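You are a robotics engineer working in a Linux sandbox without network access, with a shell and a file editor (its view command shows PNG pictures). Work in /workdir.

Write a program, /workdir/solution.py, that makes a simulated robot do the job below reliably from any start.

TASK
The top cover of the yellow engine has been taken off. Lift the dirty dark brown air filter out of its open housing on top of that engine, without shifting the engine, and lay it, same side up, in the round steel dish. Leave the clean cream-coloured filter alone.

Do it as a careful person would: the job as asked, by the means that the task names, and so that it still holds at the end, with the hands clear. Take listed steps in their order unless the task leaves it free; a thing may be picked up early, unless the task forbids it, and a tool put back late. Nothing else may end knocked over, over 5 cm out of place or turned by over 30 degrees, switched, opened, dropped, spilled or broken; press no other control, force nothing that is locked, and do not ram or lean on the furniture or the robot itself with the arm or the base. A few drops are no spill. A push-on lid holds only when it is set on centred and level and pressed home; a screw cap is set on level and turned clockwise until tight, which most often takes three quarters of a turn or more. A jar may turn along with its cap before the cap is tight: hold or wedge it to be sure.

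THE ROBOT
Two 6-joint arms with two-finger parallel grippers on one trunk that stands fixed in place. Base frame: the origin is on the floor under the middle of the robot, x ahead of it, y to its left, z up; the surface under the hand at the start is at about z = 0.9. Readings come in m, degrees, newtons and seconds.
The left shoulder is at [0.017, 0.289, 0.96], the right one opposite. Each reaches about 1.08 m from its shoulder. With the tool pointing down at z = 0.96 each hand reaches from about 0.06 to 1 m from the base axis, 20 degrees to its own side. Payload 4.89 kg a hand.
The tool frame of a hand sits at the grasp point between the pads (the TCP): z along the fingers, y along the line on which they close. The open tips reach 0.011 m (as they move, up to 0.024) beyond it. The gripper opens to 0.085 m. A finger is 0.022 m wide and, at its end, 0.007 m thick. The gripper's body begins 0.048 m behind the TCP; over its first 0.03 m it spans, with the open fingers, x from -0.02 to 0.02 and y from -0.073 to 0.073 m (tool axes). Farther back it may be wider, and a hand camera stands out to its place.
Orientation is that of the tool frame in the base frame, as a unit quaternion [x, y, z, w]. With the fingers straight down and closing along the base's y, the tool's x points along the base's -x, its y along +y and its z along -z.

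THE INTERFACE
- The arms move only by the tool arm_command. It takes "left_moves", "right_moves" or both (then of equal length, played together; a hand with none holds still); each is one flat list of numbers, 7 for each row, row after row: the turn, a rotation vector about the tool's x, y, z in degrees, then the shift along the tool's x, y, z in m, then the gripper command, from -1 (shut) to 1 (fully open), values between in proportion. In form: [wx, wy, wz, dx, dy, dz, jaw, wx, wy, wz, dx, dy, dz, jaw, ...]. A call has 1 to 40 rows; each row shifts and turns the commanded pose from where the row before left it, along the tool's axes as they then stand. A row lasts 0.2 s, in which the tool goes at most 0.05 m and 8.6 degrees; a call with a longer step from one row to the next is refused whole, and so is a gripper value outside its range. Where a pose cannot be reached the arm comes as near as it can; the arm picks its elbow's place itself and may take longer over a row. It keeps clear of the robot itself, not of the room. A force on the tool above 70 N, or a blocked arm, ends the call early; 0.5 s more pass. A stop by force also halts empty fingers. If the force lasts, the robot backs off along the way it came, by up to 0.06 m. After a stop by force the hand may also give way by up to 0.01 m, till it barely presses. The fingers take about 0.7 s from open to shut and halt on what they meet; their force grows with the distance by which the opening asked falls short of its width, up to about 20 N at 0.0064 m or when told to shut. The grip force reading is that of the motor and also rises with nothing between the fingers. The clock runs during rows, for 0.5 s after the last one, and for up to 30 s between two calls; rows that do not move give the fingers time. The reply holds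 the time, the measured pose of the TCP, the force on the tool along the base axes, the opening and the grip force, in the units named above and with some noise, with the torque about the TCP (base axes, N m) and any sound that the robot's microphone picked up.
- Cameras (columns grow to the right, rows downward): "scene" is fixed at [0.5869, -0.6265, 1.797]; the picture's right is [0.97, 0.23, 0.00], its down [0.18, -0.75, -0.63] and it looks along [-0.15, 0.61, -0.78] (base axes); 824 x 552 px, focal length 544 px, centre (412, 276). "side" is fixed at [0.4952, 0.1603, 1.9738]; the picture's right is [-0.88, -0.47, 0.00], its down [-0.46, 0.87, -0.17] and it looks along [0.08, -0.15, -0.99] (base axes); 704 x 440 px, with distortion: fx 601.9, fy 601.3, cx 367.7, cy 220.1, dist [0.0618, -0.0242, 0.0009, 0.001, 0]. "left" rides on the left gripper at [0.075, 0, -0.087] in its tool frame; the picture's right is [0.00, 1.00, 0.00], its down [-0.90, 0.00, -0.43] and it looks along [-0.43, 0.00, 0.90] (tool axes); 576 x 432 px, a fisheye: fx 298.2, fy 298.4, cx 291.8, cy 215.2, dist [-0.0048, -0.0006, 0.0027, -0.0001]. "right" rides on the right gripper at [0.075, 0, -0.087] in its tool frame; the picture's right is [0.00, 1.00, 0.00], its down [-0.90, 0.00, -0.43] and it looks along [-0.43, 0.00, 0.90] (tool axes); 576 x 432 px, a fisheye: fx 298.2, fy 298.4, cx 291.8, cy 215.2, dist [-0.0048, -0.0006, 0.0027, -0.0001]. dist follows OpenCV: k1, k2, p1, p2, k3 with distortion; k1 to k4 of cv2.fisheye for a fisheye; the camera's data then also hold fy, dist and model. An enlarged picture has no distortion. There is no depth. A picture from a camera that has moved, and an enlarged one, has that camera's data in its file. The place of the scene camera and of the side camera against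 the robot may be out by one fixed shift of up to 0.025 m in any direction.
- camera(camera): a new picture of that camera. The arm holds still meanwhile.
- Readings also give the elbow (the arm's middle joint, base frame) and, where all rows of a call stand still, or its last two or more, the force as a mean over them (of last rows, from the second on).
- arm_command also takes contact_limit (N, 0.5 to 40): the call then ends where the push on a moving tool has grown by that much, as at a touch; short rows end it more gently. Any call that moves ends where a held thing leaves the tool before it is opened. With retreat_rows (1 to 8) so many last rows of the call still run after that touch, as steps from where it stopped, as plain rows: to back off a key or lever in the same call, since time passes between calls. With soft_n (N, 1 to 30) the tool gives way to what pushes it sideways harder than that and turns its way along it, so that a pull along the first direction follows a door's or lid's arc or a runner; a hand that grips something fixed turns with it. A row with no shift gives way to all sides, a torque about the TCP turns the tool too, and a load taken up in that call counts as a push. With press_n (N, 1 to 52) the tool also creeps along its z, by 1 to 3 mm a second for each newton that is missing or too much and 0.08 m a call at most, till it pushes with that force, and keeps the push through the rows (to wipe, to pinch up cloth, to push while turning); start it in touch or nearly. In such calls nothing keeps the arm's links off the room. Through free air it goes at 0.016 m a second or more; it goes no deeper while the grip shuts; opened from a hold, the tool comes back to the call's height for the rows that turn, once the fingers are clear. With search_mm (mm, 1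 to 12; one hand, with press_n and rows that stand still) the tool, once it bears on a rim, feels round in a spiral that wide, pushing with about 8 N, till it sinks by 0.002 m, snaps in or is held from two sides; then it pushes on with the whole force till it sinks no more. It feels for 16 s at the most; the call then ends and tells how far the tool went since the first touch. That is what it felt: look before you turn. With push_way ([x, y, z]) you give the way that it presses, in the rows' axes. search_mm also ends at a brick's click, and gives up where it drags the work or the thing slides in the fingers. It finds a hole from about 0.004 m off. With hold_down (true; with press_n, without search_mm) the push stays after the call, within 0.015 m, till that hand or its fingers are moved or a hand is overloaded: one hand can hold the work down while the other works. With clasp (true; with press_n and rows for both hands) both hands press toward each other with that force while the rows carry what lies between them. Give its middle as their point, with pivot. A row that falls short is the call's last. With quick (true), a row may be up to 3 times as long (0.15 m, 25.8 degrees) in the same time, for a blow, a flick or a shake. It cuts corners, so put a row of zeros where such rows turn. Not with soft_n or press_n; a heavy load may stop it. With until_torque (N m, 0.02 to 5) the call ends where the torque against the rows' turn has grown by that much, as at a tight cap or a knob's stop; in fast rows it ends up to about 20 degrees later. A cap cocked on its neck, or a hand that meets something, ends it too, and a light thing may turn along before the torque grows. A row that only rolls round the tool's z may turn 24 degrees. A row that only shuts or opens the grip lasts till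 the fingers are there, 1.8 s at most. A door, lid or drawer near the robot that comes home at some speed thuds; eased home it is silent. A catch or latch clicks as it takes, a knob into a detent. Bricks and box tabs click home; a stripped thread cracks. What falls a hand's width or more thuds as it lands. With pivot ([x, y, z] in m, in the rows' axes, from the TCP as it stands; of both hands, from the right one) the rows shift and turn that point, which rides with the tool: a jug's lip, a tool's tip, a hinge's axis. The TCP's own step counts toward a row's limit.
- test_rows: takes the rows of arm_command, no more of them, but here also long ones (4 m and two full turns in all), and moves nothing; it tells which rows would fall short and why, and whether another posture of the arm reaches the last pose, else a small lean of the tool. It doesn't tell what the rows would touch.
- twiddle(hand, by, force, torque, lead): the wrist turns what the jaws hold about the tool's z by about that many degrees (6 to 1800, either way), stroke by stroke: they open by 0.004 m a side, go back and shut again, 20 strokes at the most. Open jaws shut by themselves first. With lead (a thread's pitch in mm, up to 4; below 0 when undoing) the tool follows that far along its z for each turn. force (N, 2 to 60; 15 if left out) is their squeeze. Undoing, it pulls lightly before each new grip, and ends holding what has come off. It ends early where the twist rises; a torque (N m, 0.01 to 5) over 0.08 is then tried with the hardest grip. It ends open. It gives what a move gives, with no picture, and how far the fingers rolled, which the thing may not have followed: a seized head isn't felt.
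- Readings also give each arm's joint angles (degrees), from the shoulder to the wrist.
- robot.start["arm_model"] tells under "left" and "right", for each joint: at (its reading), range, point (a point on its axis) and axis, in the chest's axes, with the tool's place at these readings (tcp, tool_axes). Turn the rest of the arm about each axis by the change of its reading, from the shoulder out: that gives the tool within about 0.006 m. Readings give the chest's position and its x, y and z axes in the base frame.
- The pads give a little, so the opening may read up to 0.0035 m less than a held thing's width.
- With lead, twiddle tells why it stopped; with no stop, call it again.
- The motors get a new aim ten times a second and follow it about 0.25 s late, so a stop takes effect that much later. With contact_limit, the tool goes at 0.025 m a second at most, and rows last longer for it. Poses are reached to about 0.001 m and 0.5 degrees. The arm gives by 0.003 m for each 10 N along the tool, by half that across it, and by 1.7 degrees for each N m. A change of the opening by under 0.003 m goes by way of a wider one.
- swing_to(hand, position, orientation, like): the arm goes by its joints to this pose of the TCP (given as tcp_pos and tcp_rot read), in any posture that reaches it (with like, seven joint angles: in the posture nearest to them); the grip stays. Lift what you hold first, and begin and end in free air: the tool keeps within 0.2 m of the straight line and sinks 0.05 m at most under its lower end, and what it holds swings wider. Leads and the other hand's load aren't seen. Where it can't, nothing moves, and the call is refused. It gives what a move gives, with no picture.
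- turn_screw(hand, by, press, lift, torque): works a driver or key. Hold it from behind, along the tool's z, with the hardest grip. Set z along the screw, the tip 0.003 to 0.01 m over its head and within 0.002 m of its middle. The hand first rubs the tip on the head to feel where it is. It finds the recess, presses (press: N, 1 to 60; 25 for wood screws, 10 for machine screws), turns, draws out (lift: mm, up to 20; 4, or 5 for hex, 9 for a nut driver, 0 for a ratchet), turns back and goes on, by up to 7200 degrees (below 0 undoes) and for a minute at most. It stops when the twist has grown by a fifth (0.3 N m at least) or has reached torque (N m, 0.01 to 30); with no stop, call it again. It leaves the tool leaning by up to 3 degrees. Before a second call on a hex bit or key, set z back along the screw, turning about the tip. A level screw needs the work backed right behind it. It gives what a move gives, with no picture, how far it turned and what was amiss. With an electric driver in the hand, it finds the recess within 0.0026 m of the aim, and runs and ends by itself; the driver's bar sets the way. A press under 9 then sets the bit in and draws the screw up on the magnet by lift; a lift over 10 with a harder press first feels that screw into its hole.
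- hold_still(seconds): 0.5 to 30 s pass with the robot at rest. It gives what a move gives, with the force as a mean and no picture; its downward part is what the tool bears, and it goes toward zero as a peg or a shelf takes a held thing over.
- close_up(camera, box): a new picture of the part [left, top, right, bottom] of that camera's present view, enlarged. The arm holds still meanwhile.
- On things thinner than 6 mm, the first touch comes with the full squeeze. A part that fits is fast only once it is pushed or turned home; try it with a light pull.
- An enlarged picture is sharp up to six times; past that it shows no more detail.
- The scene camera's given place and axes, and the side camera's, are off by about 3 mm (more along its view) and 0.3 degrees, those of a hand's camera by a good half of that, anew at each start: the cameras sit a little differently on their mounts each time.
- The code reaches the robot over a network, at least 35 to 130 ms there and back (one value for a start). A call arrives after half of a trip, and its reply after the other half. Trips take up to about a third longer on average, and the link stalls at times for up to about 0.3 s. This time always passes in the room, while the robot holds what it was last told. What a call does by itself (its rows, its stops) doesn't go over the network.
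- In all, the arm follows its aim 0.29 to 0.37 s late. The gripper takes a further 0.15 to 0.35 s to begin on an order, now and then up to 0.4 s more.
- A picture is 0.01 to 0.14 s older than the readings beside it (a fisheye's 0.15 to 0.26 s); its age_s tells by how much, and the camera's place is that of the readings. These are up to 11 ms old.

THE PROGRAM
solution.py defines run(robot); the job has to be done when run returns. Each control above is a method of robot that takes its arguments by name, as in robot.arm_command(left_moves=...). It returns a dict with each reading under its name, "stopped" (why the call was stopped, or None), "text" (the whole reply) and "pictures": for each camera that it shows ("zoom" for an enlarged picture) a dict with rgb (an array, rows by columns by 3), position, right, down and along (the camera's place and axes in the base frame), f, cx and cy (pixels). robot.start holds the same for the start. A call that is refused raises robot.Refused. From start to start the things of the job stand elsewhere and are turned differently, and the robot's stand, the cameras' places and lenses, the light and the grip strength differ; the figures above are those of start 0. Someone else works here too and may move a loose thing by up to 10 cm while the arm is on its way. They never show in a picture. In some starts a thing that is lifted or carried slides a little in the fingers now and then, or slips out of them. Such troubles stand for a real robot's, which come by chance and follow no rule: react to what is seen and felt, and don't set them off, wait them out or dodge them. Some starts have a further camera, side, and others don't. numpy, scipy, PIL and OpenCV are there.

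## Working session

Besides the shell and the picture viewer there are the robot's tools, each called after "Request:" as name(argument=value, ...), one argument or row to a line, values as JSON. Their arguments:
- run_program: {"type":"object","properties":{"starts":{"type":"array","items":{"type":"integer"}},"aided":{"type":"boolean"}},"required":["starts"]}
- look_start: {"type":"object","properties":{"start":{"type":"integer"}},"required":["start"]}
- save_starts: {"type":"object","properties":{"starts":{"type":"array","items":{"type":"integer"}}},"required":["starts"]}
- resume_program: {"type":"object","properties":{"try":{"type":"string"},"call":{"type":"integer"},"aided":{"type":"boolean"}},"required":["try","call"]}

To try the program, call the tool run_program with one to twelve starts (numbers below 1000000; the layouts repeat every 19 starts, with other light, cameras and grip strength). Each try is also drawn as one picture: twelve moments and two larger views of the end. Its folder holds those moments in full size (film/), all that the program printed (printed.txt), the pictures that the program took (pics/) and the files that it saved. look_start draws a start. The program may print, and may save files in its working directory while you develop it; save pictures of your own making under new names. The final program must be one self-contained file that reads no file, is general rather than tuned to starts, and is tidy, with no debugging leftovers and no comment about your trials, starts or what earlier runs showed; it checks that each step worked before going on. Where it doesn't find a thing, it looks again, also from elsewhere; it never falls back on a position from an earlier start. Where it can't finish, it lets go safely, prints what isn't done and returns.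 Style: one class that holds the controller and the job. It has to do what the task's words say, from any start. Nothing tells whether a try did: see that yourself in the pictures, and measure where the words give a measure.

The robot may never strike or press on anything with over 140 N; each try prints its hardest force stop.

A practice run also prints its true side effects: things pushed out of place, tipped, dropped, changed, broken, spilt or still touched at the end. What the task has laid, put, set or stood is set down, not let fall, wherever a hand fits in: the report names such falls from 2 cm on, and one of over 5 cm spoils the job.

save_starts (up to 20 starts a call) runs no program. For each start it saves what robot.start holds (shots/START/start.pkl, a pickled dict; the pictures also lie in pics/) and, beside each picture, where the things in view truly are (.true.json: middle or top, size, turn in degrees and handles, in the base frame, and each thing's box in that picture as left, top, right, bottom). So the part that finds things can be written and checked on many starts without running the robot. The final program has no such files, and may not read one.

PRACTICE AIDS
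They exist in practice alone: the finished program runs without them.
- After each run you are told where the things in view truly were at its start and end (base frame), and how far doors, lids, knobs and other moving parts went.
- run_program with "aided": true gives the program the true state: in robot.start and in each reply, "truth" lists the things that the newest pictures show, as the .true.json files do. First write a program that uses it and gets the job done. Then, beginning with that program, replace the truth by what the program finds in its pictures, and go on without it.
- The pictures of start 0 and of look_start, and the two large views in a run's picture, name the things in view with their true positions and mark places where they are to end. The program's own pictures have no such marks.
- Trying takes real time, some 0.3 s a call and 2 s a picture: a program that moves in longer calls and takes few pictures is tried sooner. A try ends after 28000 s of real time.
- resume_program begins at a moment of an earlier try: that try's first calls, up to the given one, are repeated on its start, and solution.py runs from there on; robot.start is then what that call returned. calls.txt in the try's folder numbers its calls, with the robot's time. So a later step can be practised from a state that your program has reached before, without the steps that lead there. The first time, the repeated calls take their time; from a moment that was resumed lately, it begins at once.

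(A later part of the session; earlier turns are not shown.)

View /workdir/pics/sc0.png

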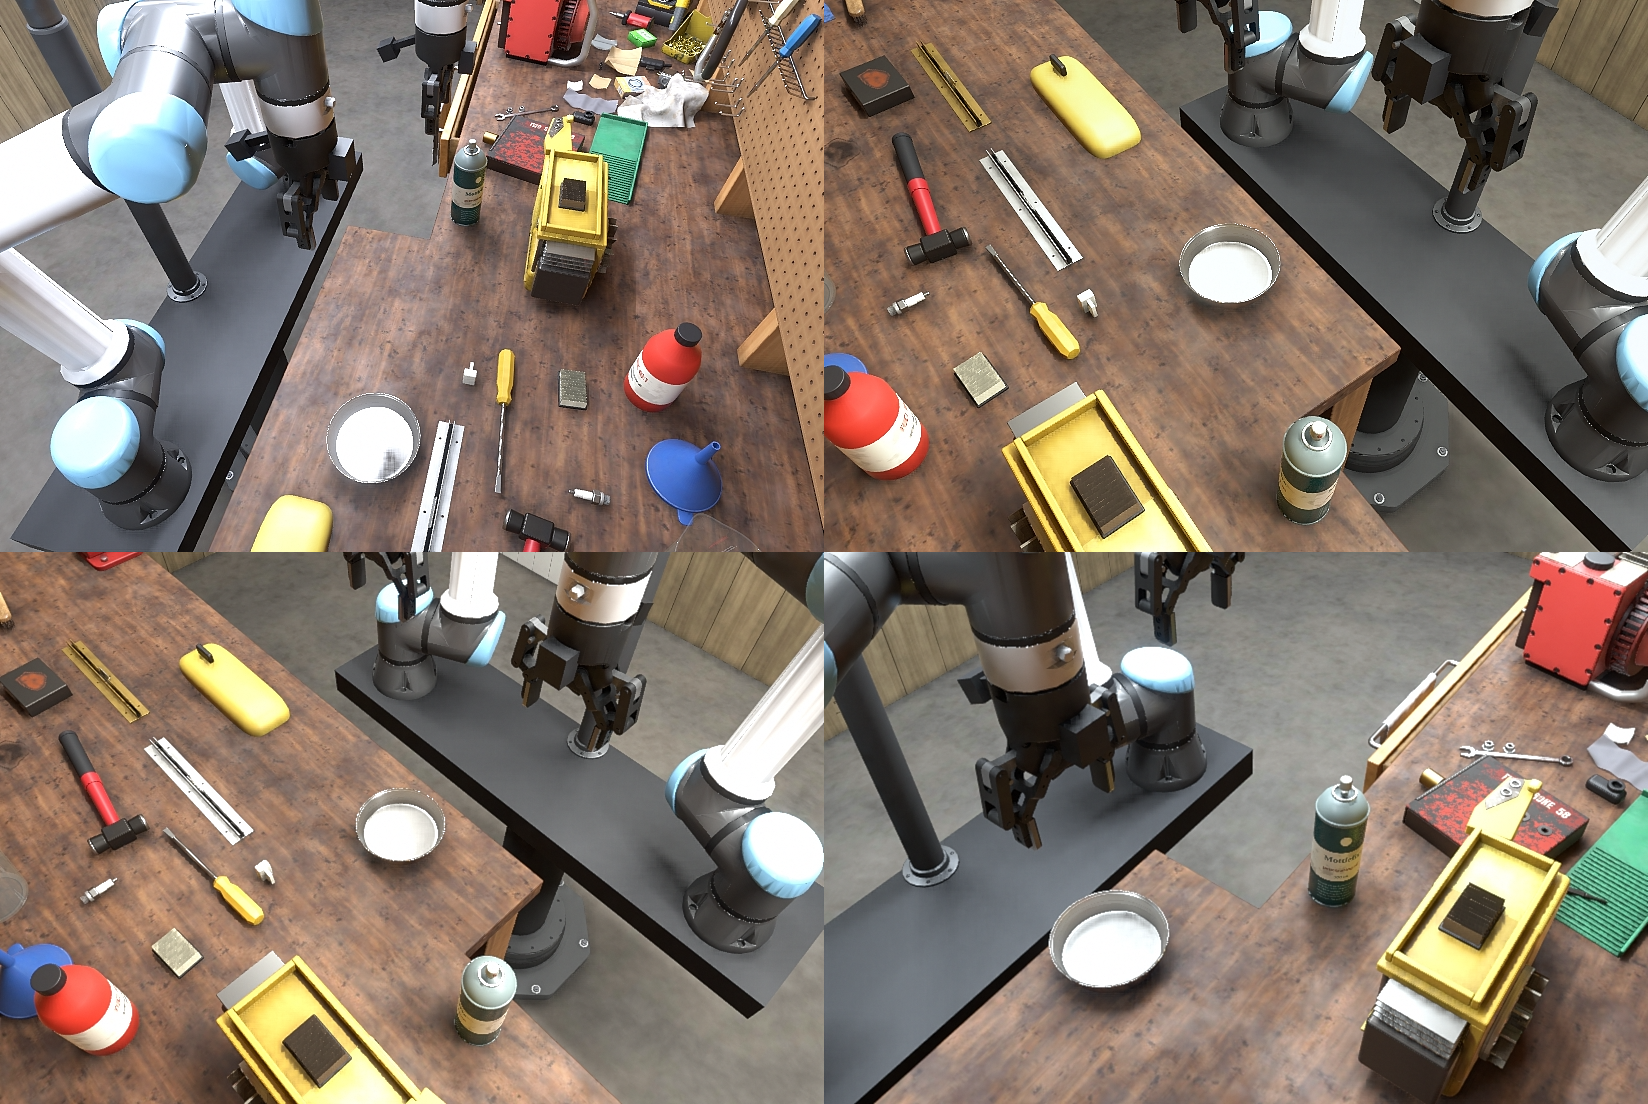

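View /workdir/pics/sc4.png

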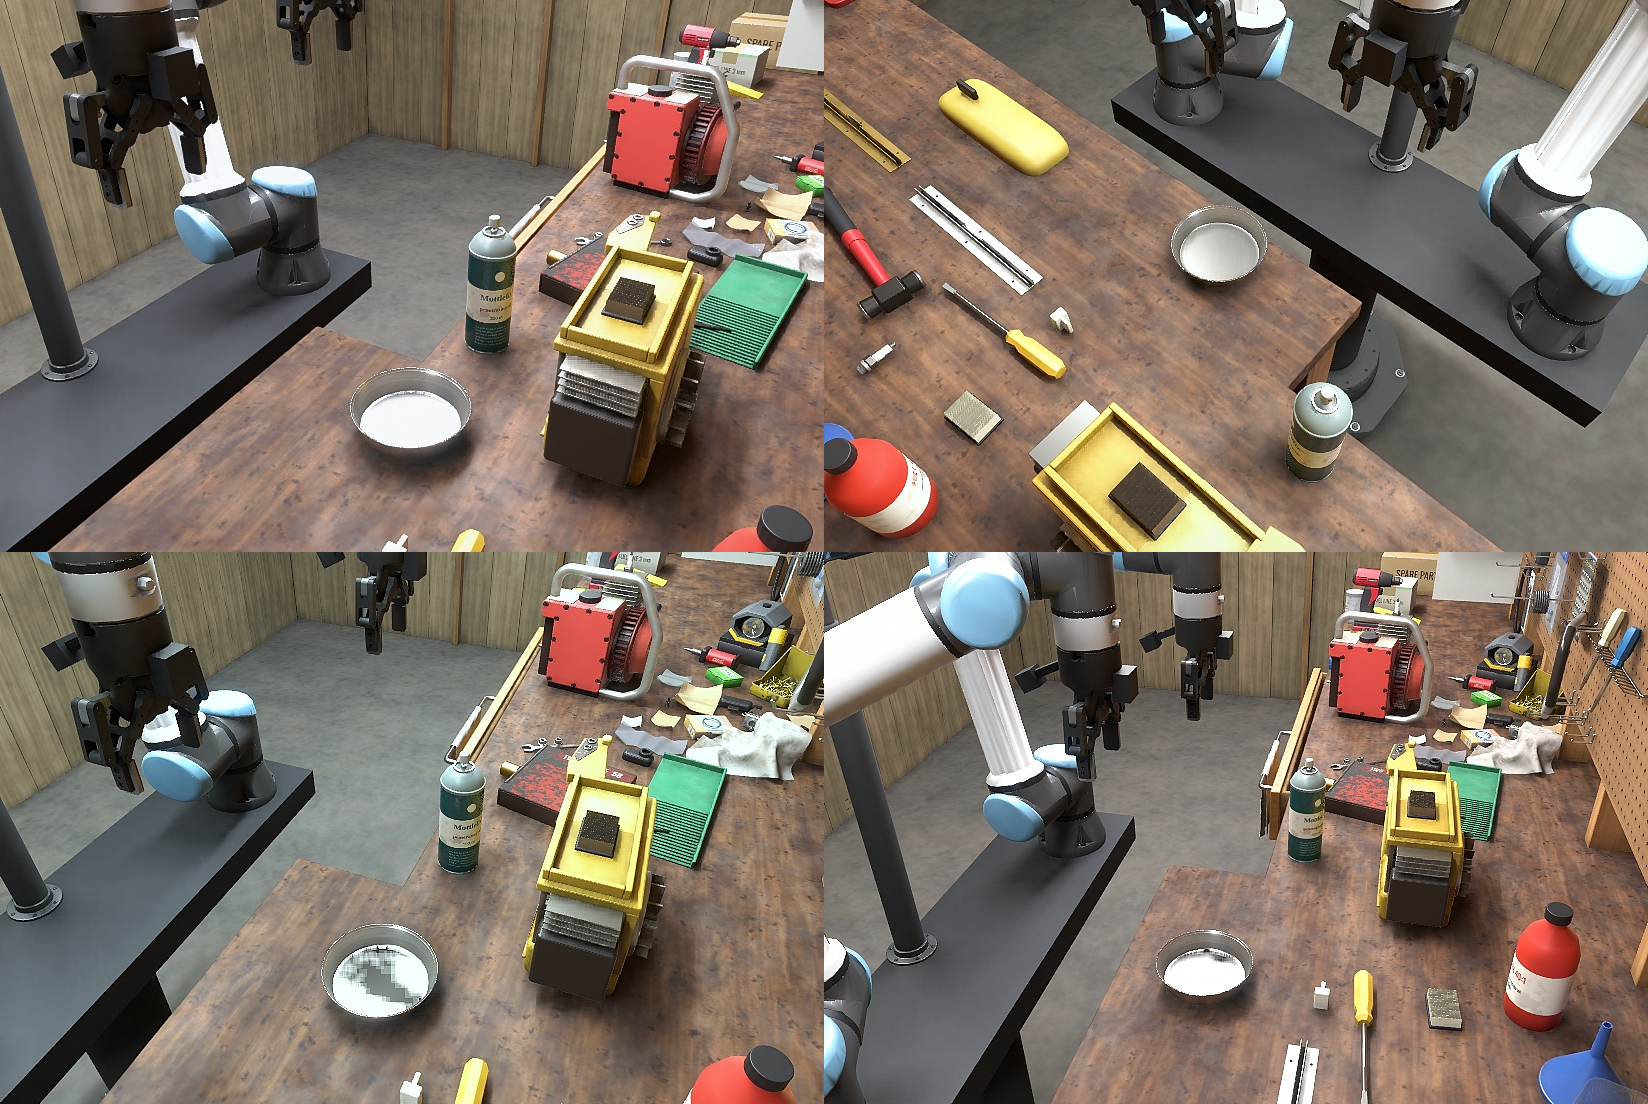

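View /workdir/pics/sc8.png

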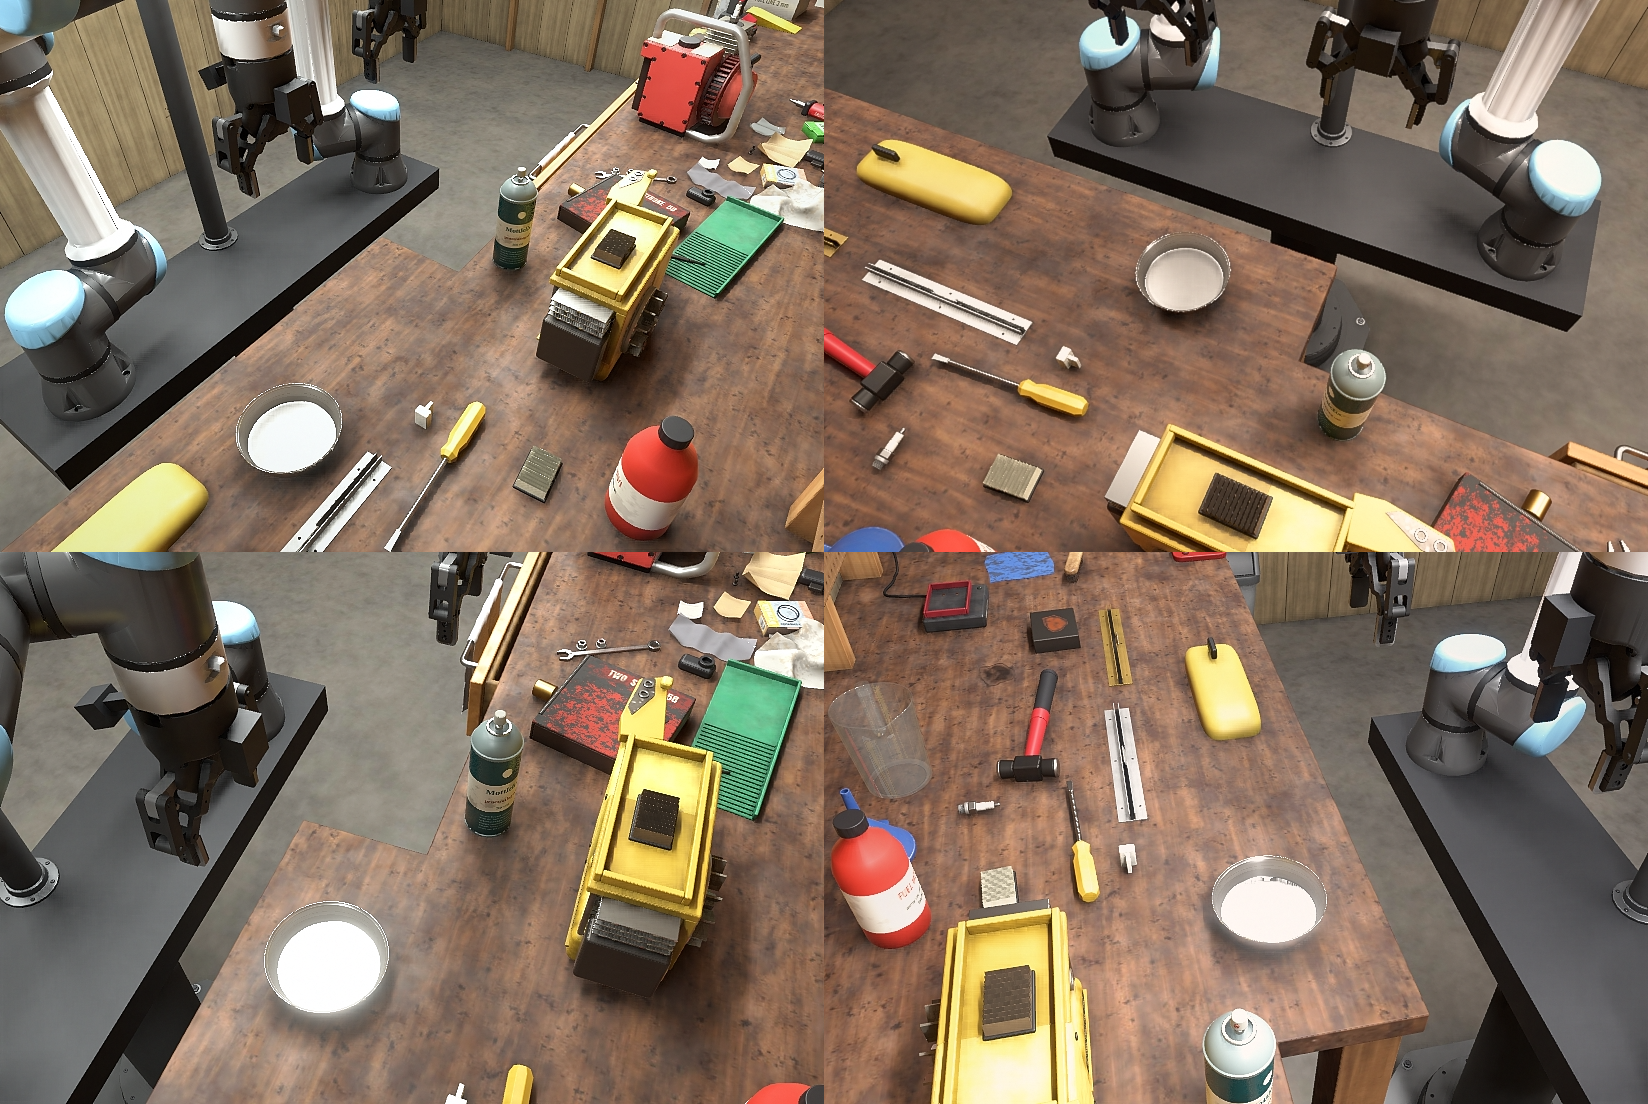

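View /workdir/pics/sc12.png

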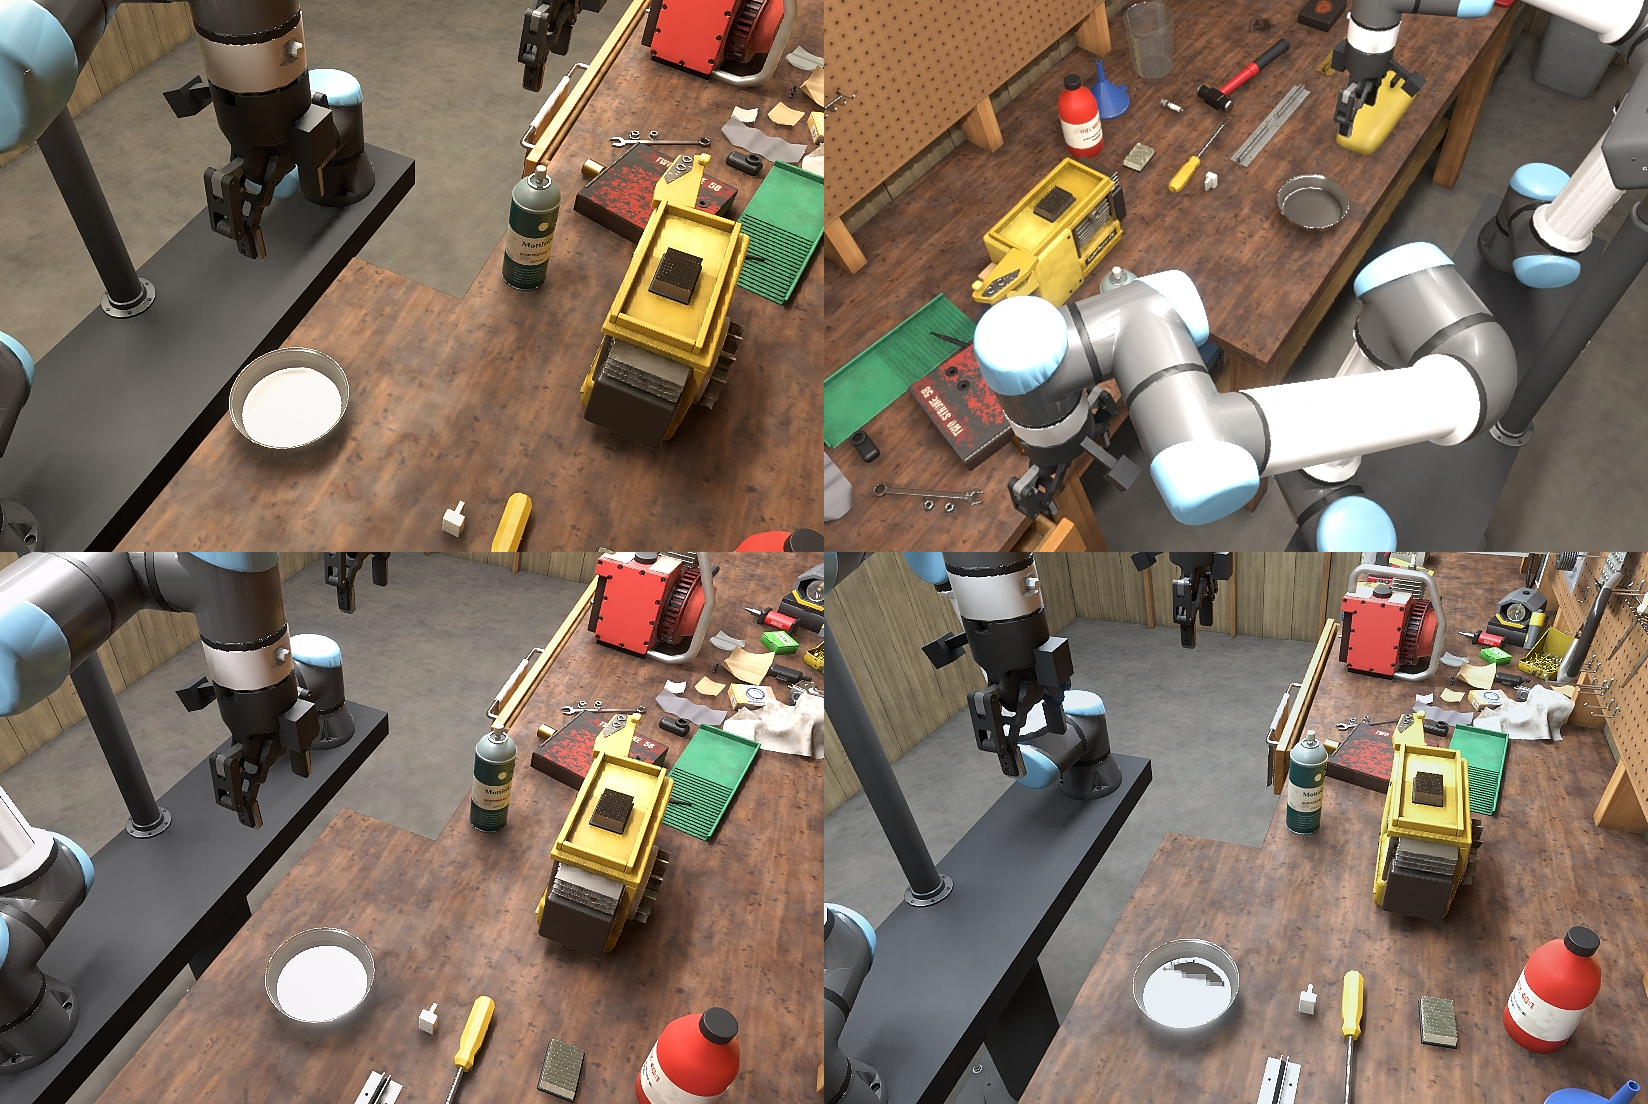

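View /workdir/pics/sc16.png

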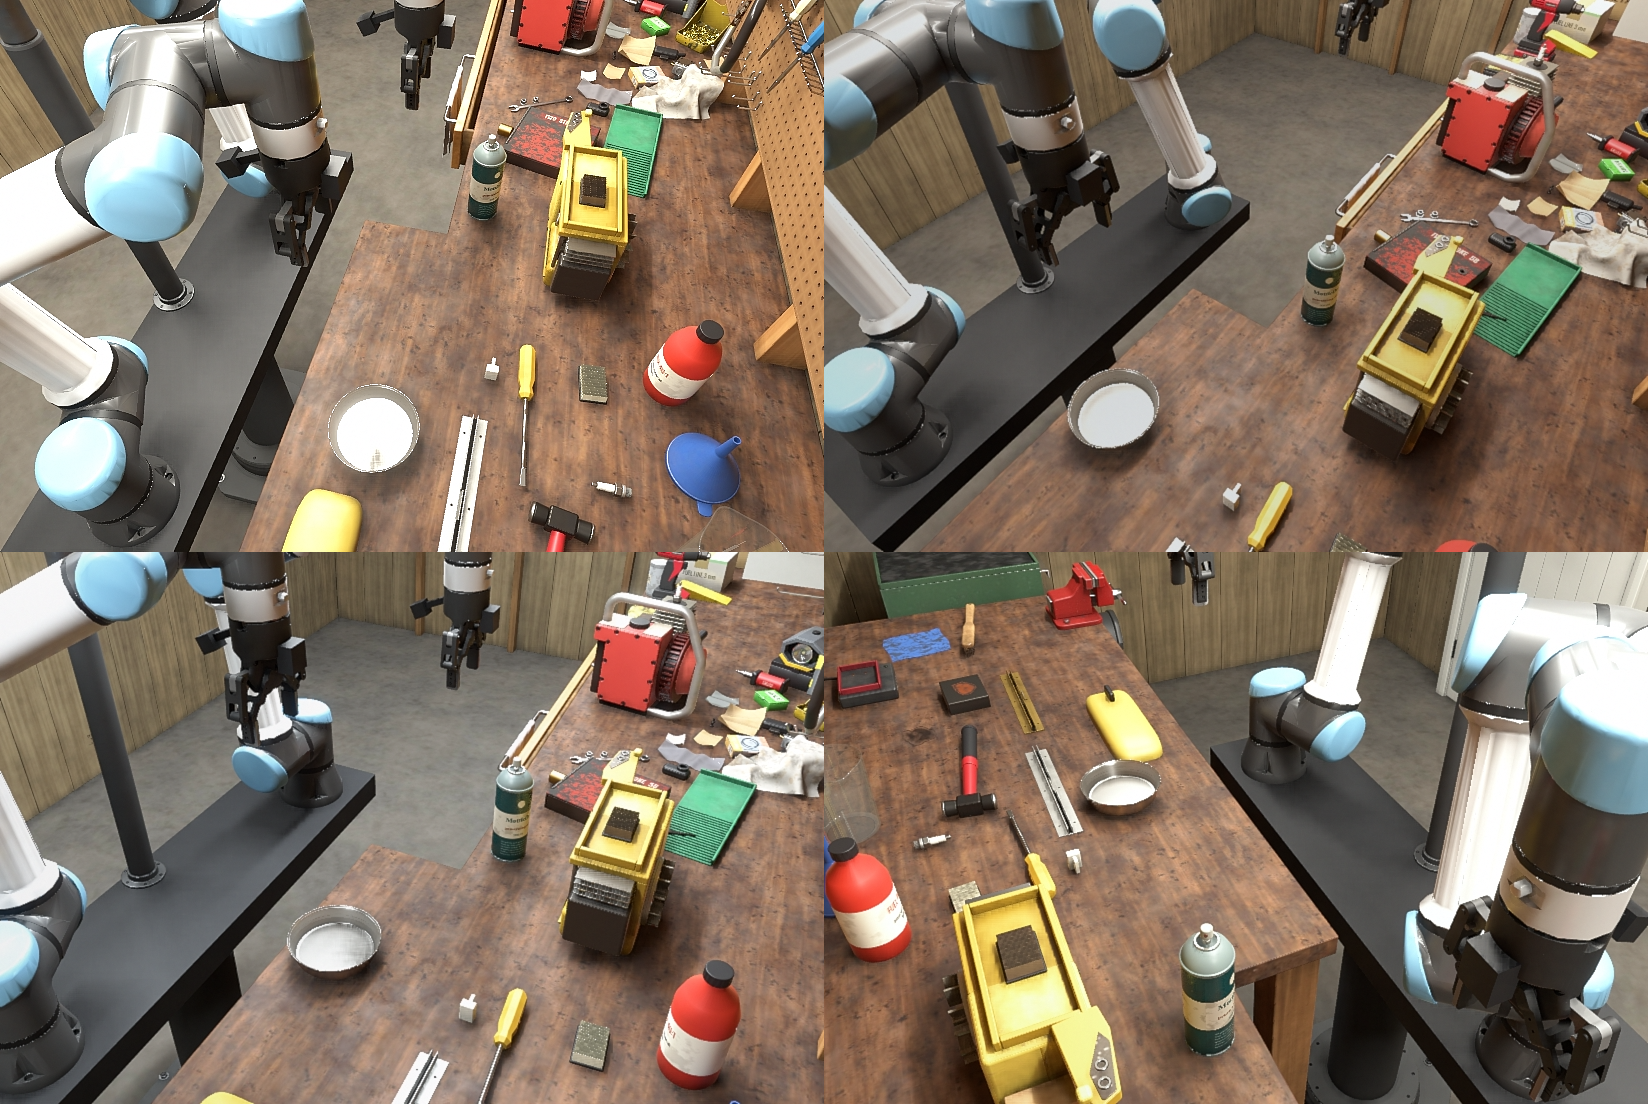

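```bash
cd /workdir; python3 -c "
from PIL import Image
import json
for cam,(w,h) in (('left',(576,432)),('right',(576,432)),('side',(704,440))):
    W=Image.new('RGB',(w*3,h*3))
    for i in range(9):
        W.paste(Image.open(f'shots/{i+1}/pics/000_{cam}.png'),((i%3)*w,(i//3)*h))
    W.save(f'pics/m_{cam}.png')
W=Image.new('RGB',(1600,1200))
for i,s in enumerate([1,3,4,9,10,11,12,13,5,6,2,19]):
    t=[t for t in json.load(open(f'shots/{s}/pics/000_scene.true.json'))['things'] if 'filter' in t['name']][0]
    b=t['box'];cx=(b[0]+b[2])//2;cy=(b[1]+b[3])//2
    W.paste(Image.open(f'shots/{s}/pics/000_scene.png').crop((cx-66,cy-66,cx+66,cy+66)).resize((400,400),Image.LANCZOS),((i%4)*400,(i//4)*400))
W.save('pics/fz.png')
"
```

```text
(no output)
```

View /workdir/pics/m_left.png

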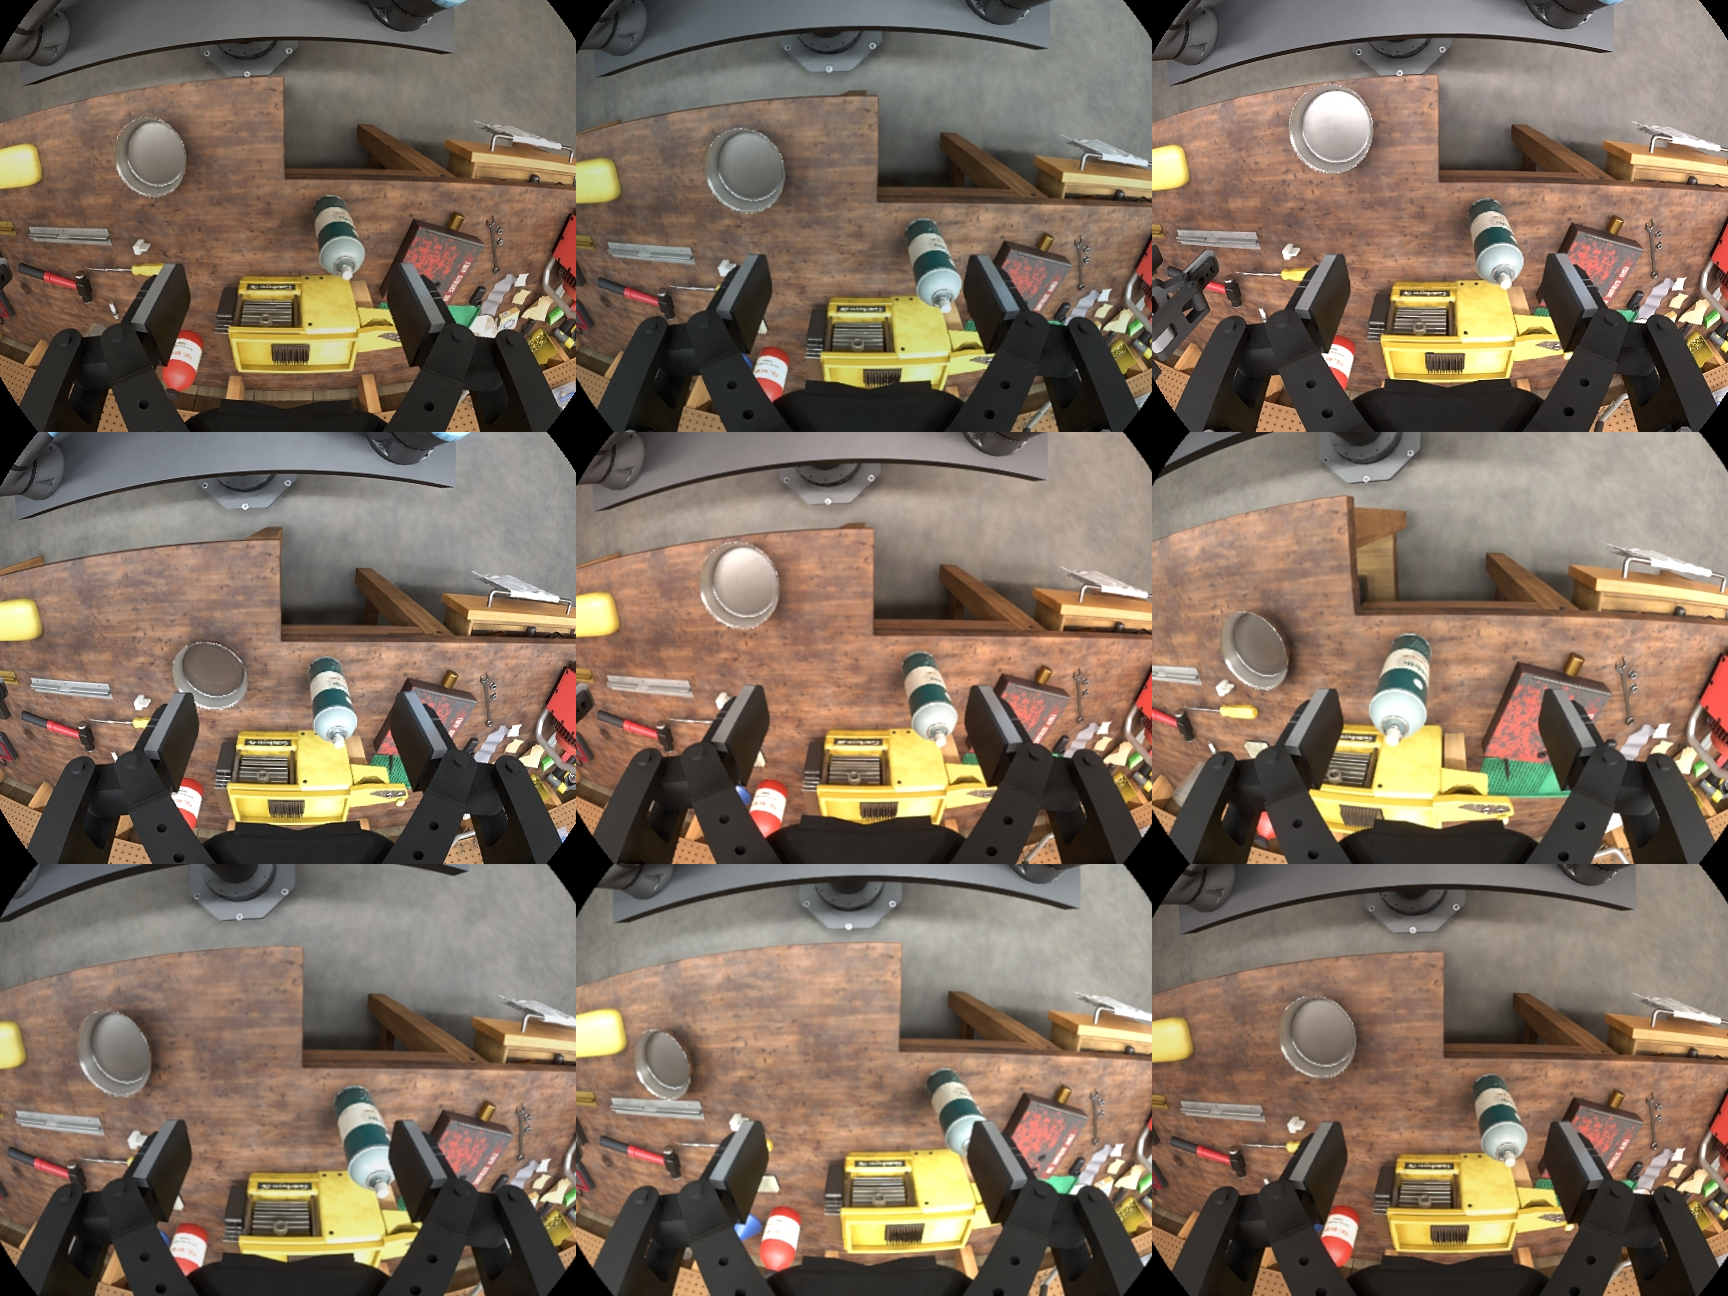

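View /workdir/pics/m_right.png

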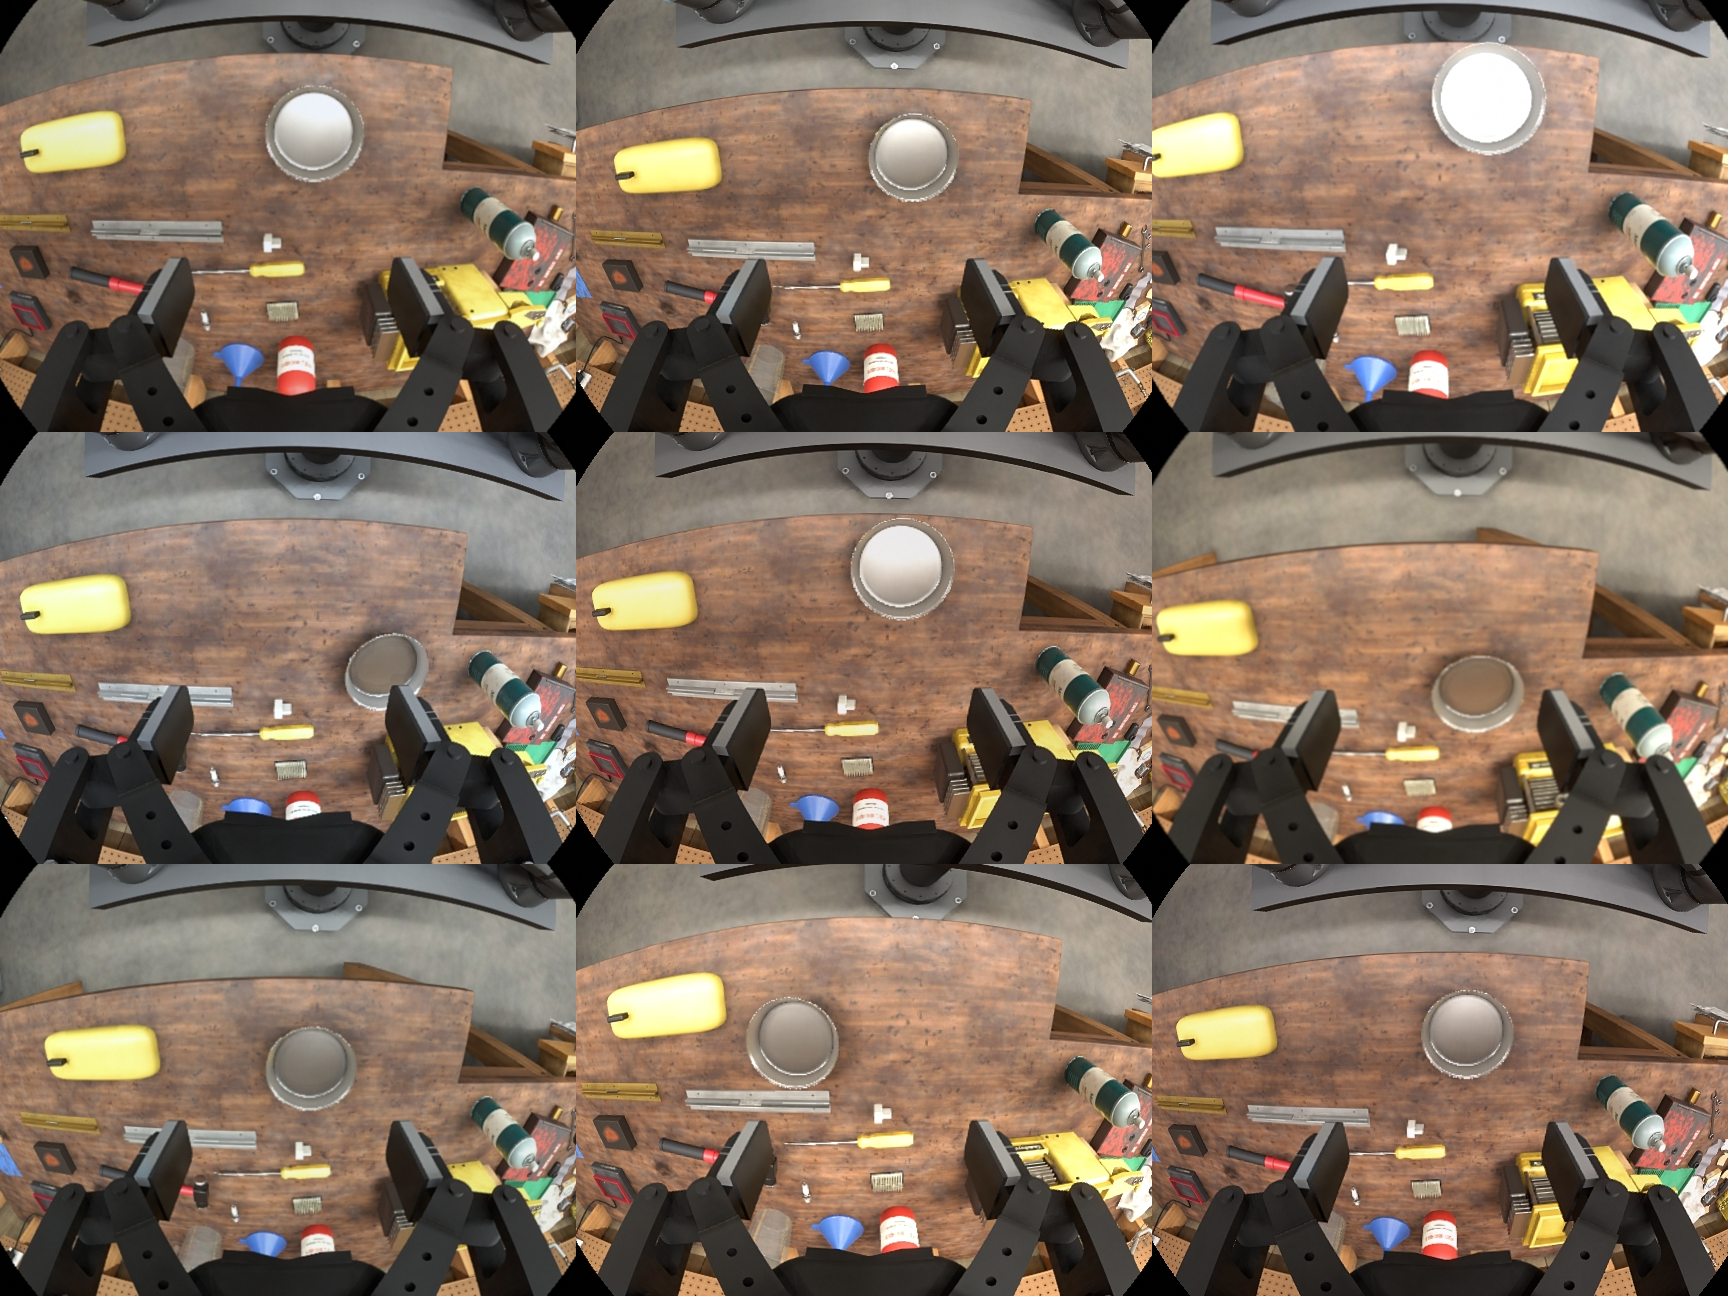

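View /workdir/pics/fz.png

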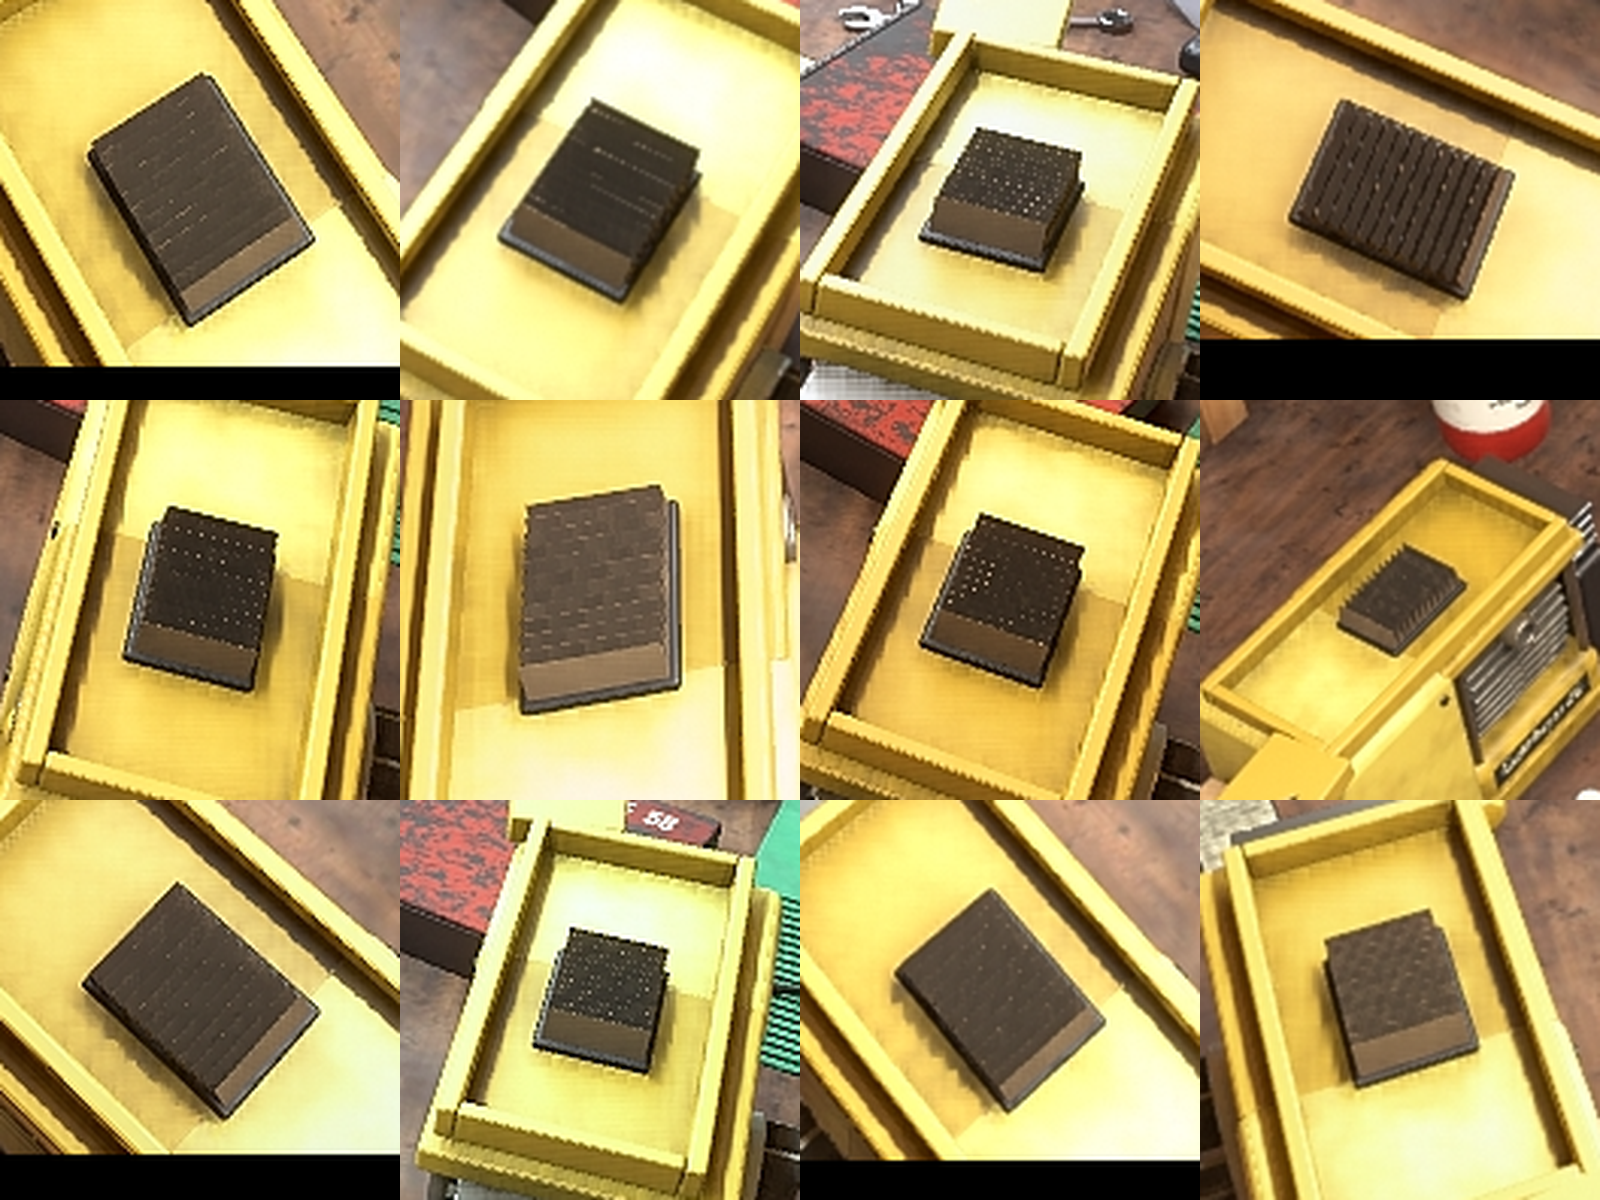

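```bash
mkdir -p /workdir/dev; cd /workdir; cat > solution.py <<'EOF'
import numpy as np, pickle
from scipy.spatial.transform import Rotation as Rot
DOWN = Rot.from_quat([0,1,0,0])
class Job:
    def __init__(s, robot):
        s.r=robot; s.st=robot.start; s.jaw={'left':1.0,'right':1.0}; s.truth={}; s.n=0
        s.note(robot.start)
    def note(s,rep,tag=''):
        if 'left_tcp_pos' in rep: s.st=rep
        tr=rep.get('truth')
        if tr:
            if isinstance(tr,dict): tr=tr.get('things',tr)
            for t in tr: s.truth[t['name']]=t
        print(tag,'|',rep.get('clock'),rep.get('stopped'),rep.get('left_tcp_pos'),rep.get('left_force'),rep.get('left_gripper_width'),rep.get('left_grasp_force'),list(rep.get('pictures',{})), [(t['name'][:6],t['centre'],t.get('yaw'),t.get('tilt')) for t in (tr or []) if 'filter' in t['name'] or 'dish' in t['name']])
        return rep
    def pose(s,h): return np.array(s.st[h+'_tcp_pos']),Rot.from_quat(s.st[h+'_tcp_rot'])
    def rows(s,h,p1,R1,step=0.04):
        p0,R0=s.pose(h); rv=(R0.inv()*R1).as_rotvec()
        n=int(max(1,np.ceil(np.linalg.norm(p1-p0)/step),np.ceil(np.degrees(np.linalg.norm(rv))/7)))
        out=[]
        for i in range(n):
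            Ri=R0*Rot.from_rotvec(rv*i/n)
            out+=list(np.degrees(rv)/n)+list(Ri.inv().apply((p1-p0)/n))+[s.jaw[h]]
        return [float(v) for v in out]
    def go(s,h,p,R=DOWN,step=0.04,**k):
        p=np.array(p,float)
        rep=s.note(s.r.arm_command(**{h+'_moves':s.rows(h,p,R,step)},**k),f'go {h} {p.round(4)}')
        print('   err',(s.pose(h)[0]-p).round(4),np.degrees((s.pose(h)[1].inv()*R).as_rotvec()).round(2))
        return rep
    def grip(s,h,j):
        s.jaw[h]=j
        return s.note(s.r.arm_command(**{h+'_moves':[0,0,0,0,0,0,j]}),f'grip {j}')
    def cam(s,c):
        rep=s.note(s.r.camera(camera=c),'cam '+c); return rep
    def run(s):
        f=np.array(s.truth['dirty air filter']['centre'])
        print(s.r.test_rows(left_moves=s.rows('left',f+[0,0,0.15],DOWN)))
        print(s.go('right',[0.3,-0.68,1.28],Rot.from_euler('z',-40,degrees=True)*DOWN)['text'])
        s.go('left',f+[-0.14,0,0.15]); print(s.cam('left')['text'])
        s.go('left',f+[-0.04,0,0.09]); s.cam('left')
        z=s.r.close_up(camera='left',box=[188,130,388,280]); print({k:v for k,v in z['pictures']['zoom'].items() if k!='rgb'})
        f=np.array(s.truth['dirty air filter']['centre'])
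        s.go('left',f+[0,0,0.05]); s.cam('left')
        f=np.array(s.truth['dirty air filter']['centre'])
        s.go('left',f+[0,0,0.010],contact_limit=4); s.cam('left')
        print(s.grip('left',-1)['text']); s.cam('left')
        s.go('left',f+[0,0,0.06],step=0.015); s.cam('left'); s.cam('scene')
        print(s.note(s.r.hold_still(seconds=1))['text'])
        d=np.array(s.truth['steel parts dish']['centre'])
        s.go('left',[0.55,-0.05,1.15]); s.cam('left')
        s.go('left',[d[0],d[1],1.05]); s.cam('left'); s.cam('scene'); s.cam('right')
        d=np.array(s.truth['steel parts dish']['centre'])
        s.go('left',[d[0],d[1],0.98]); s.cam('left')
        s.go('left',[d[0],d[1],0.94]); s.cam('left')
        print(s.go('left',[d[0],d[1],0.91],contact_limit=2)['text']); s.cam('left')
        s.grip('left',0.9); s.cam('left')
        s.go('left',[d[0],d[1],1.05]); s.cam('left'); s.cam('scene')
def run(robot): Job(robot).run()
EOF
```

```text
(no output)
```

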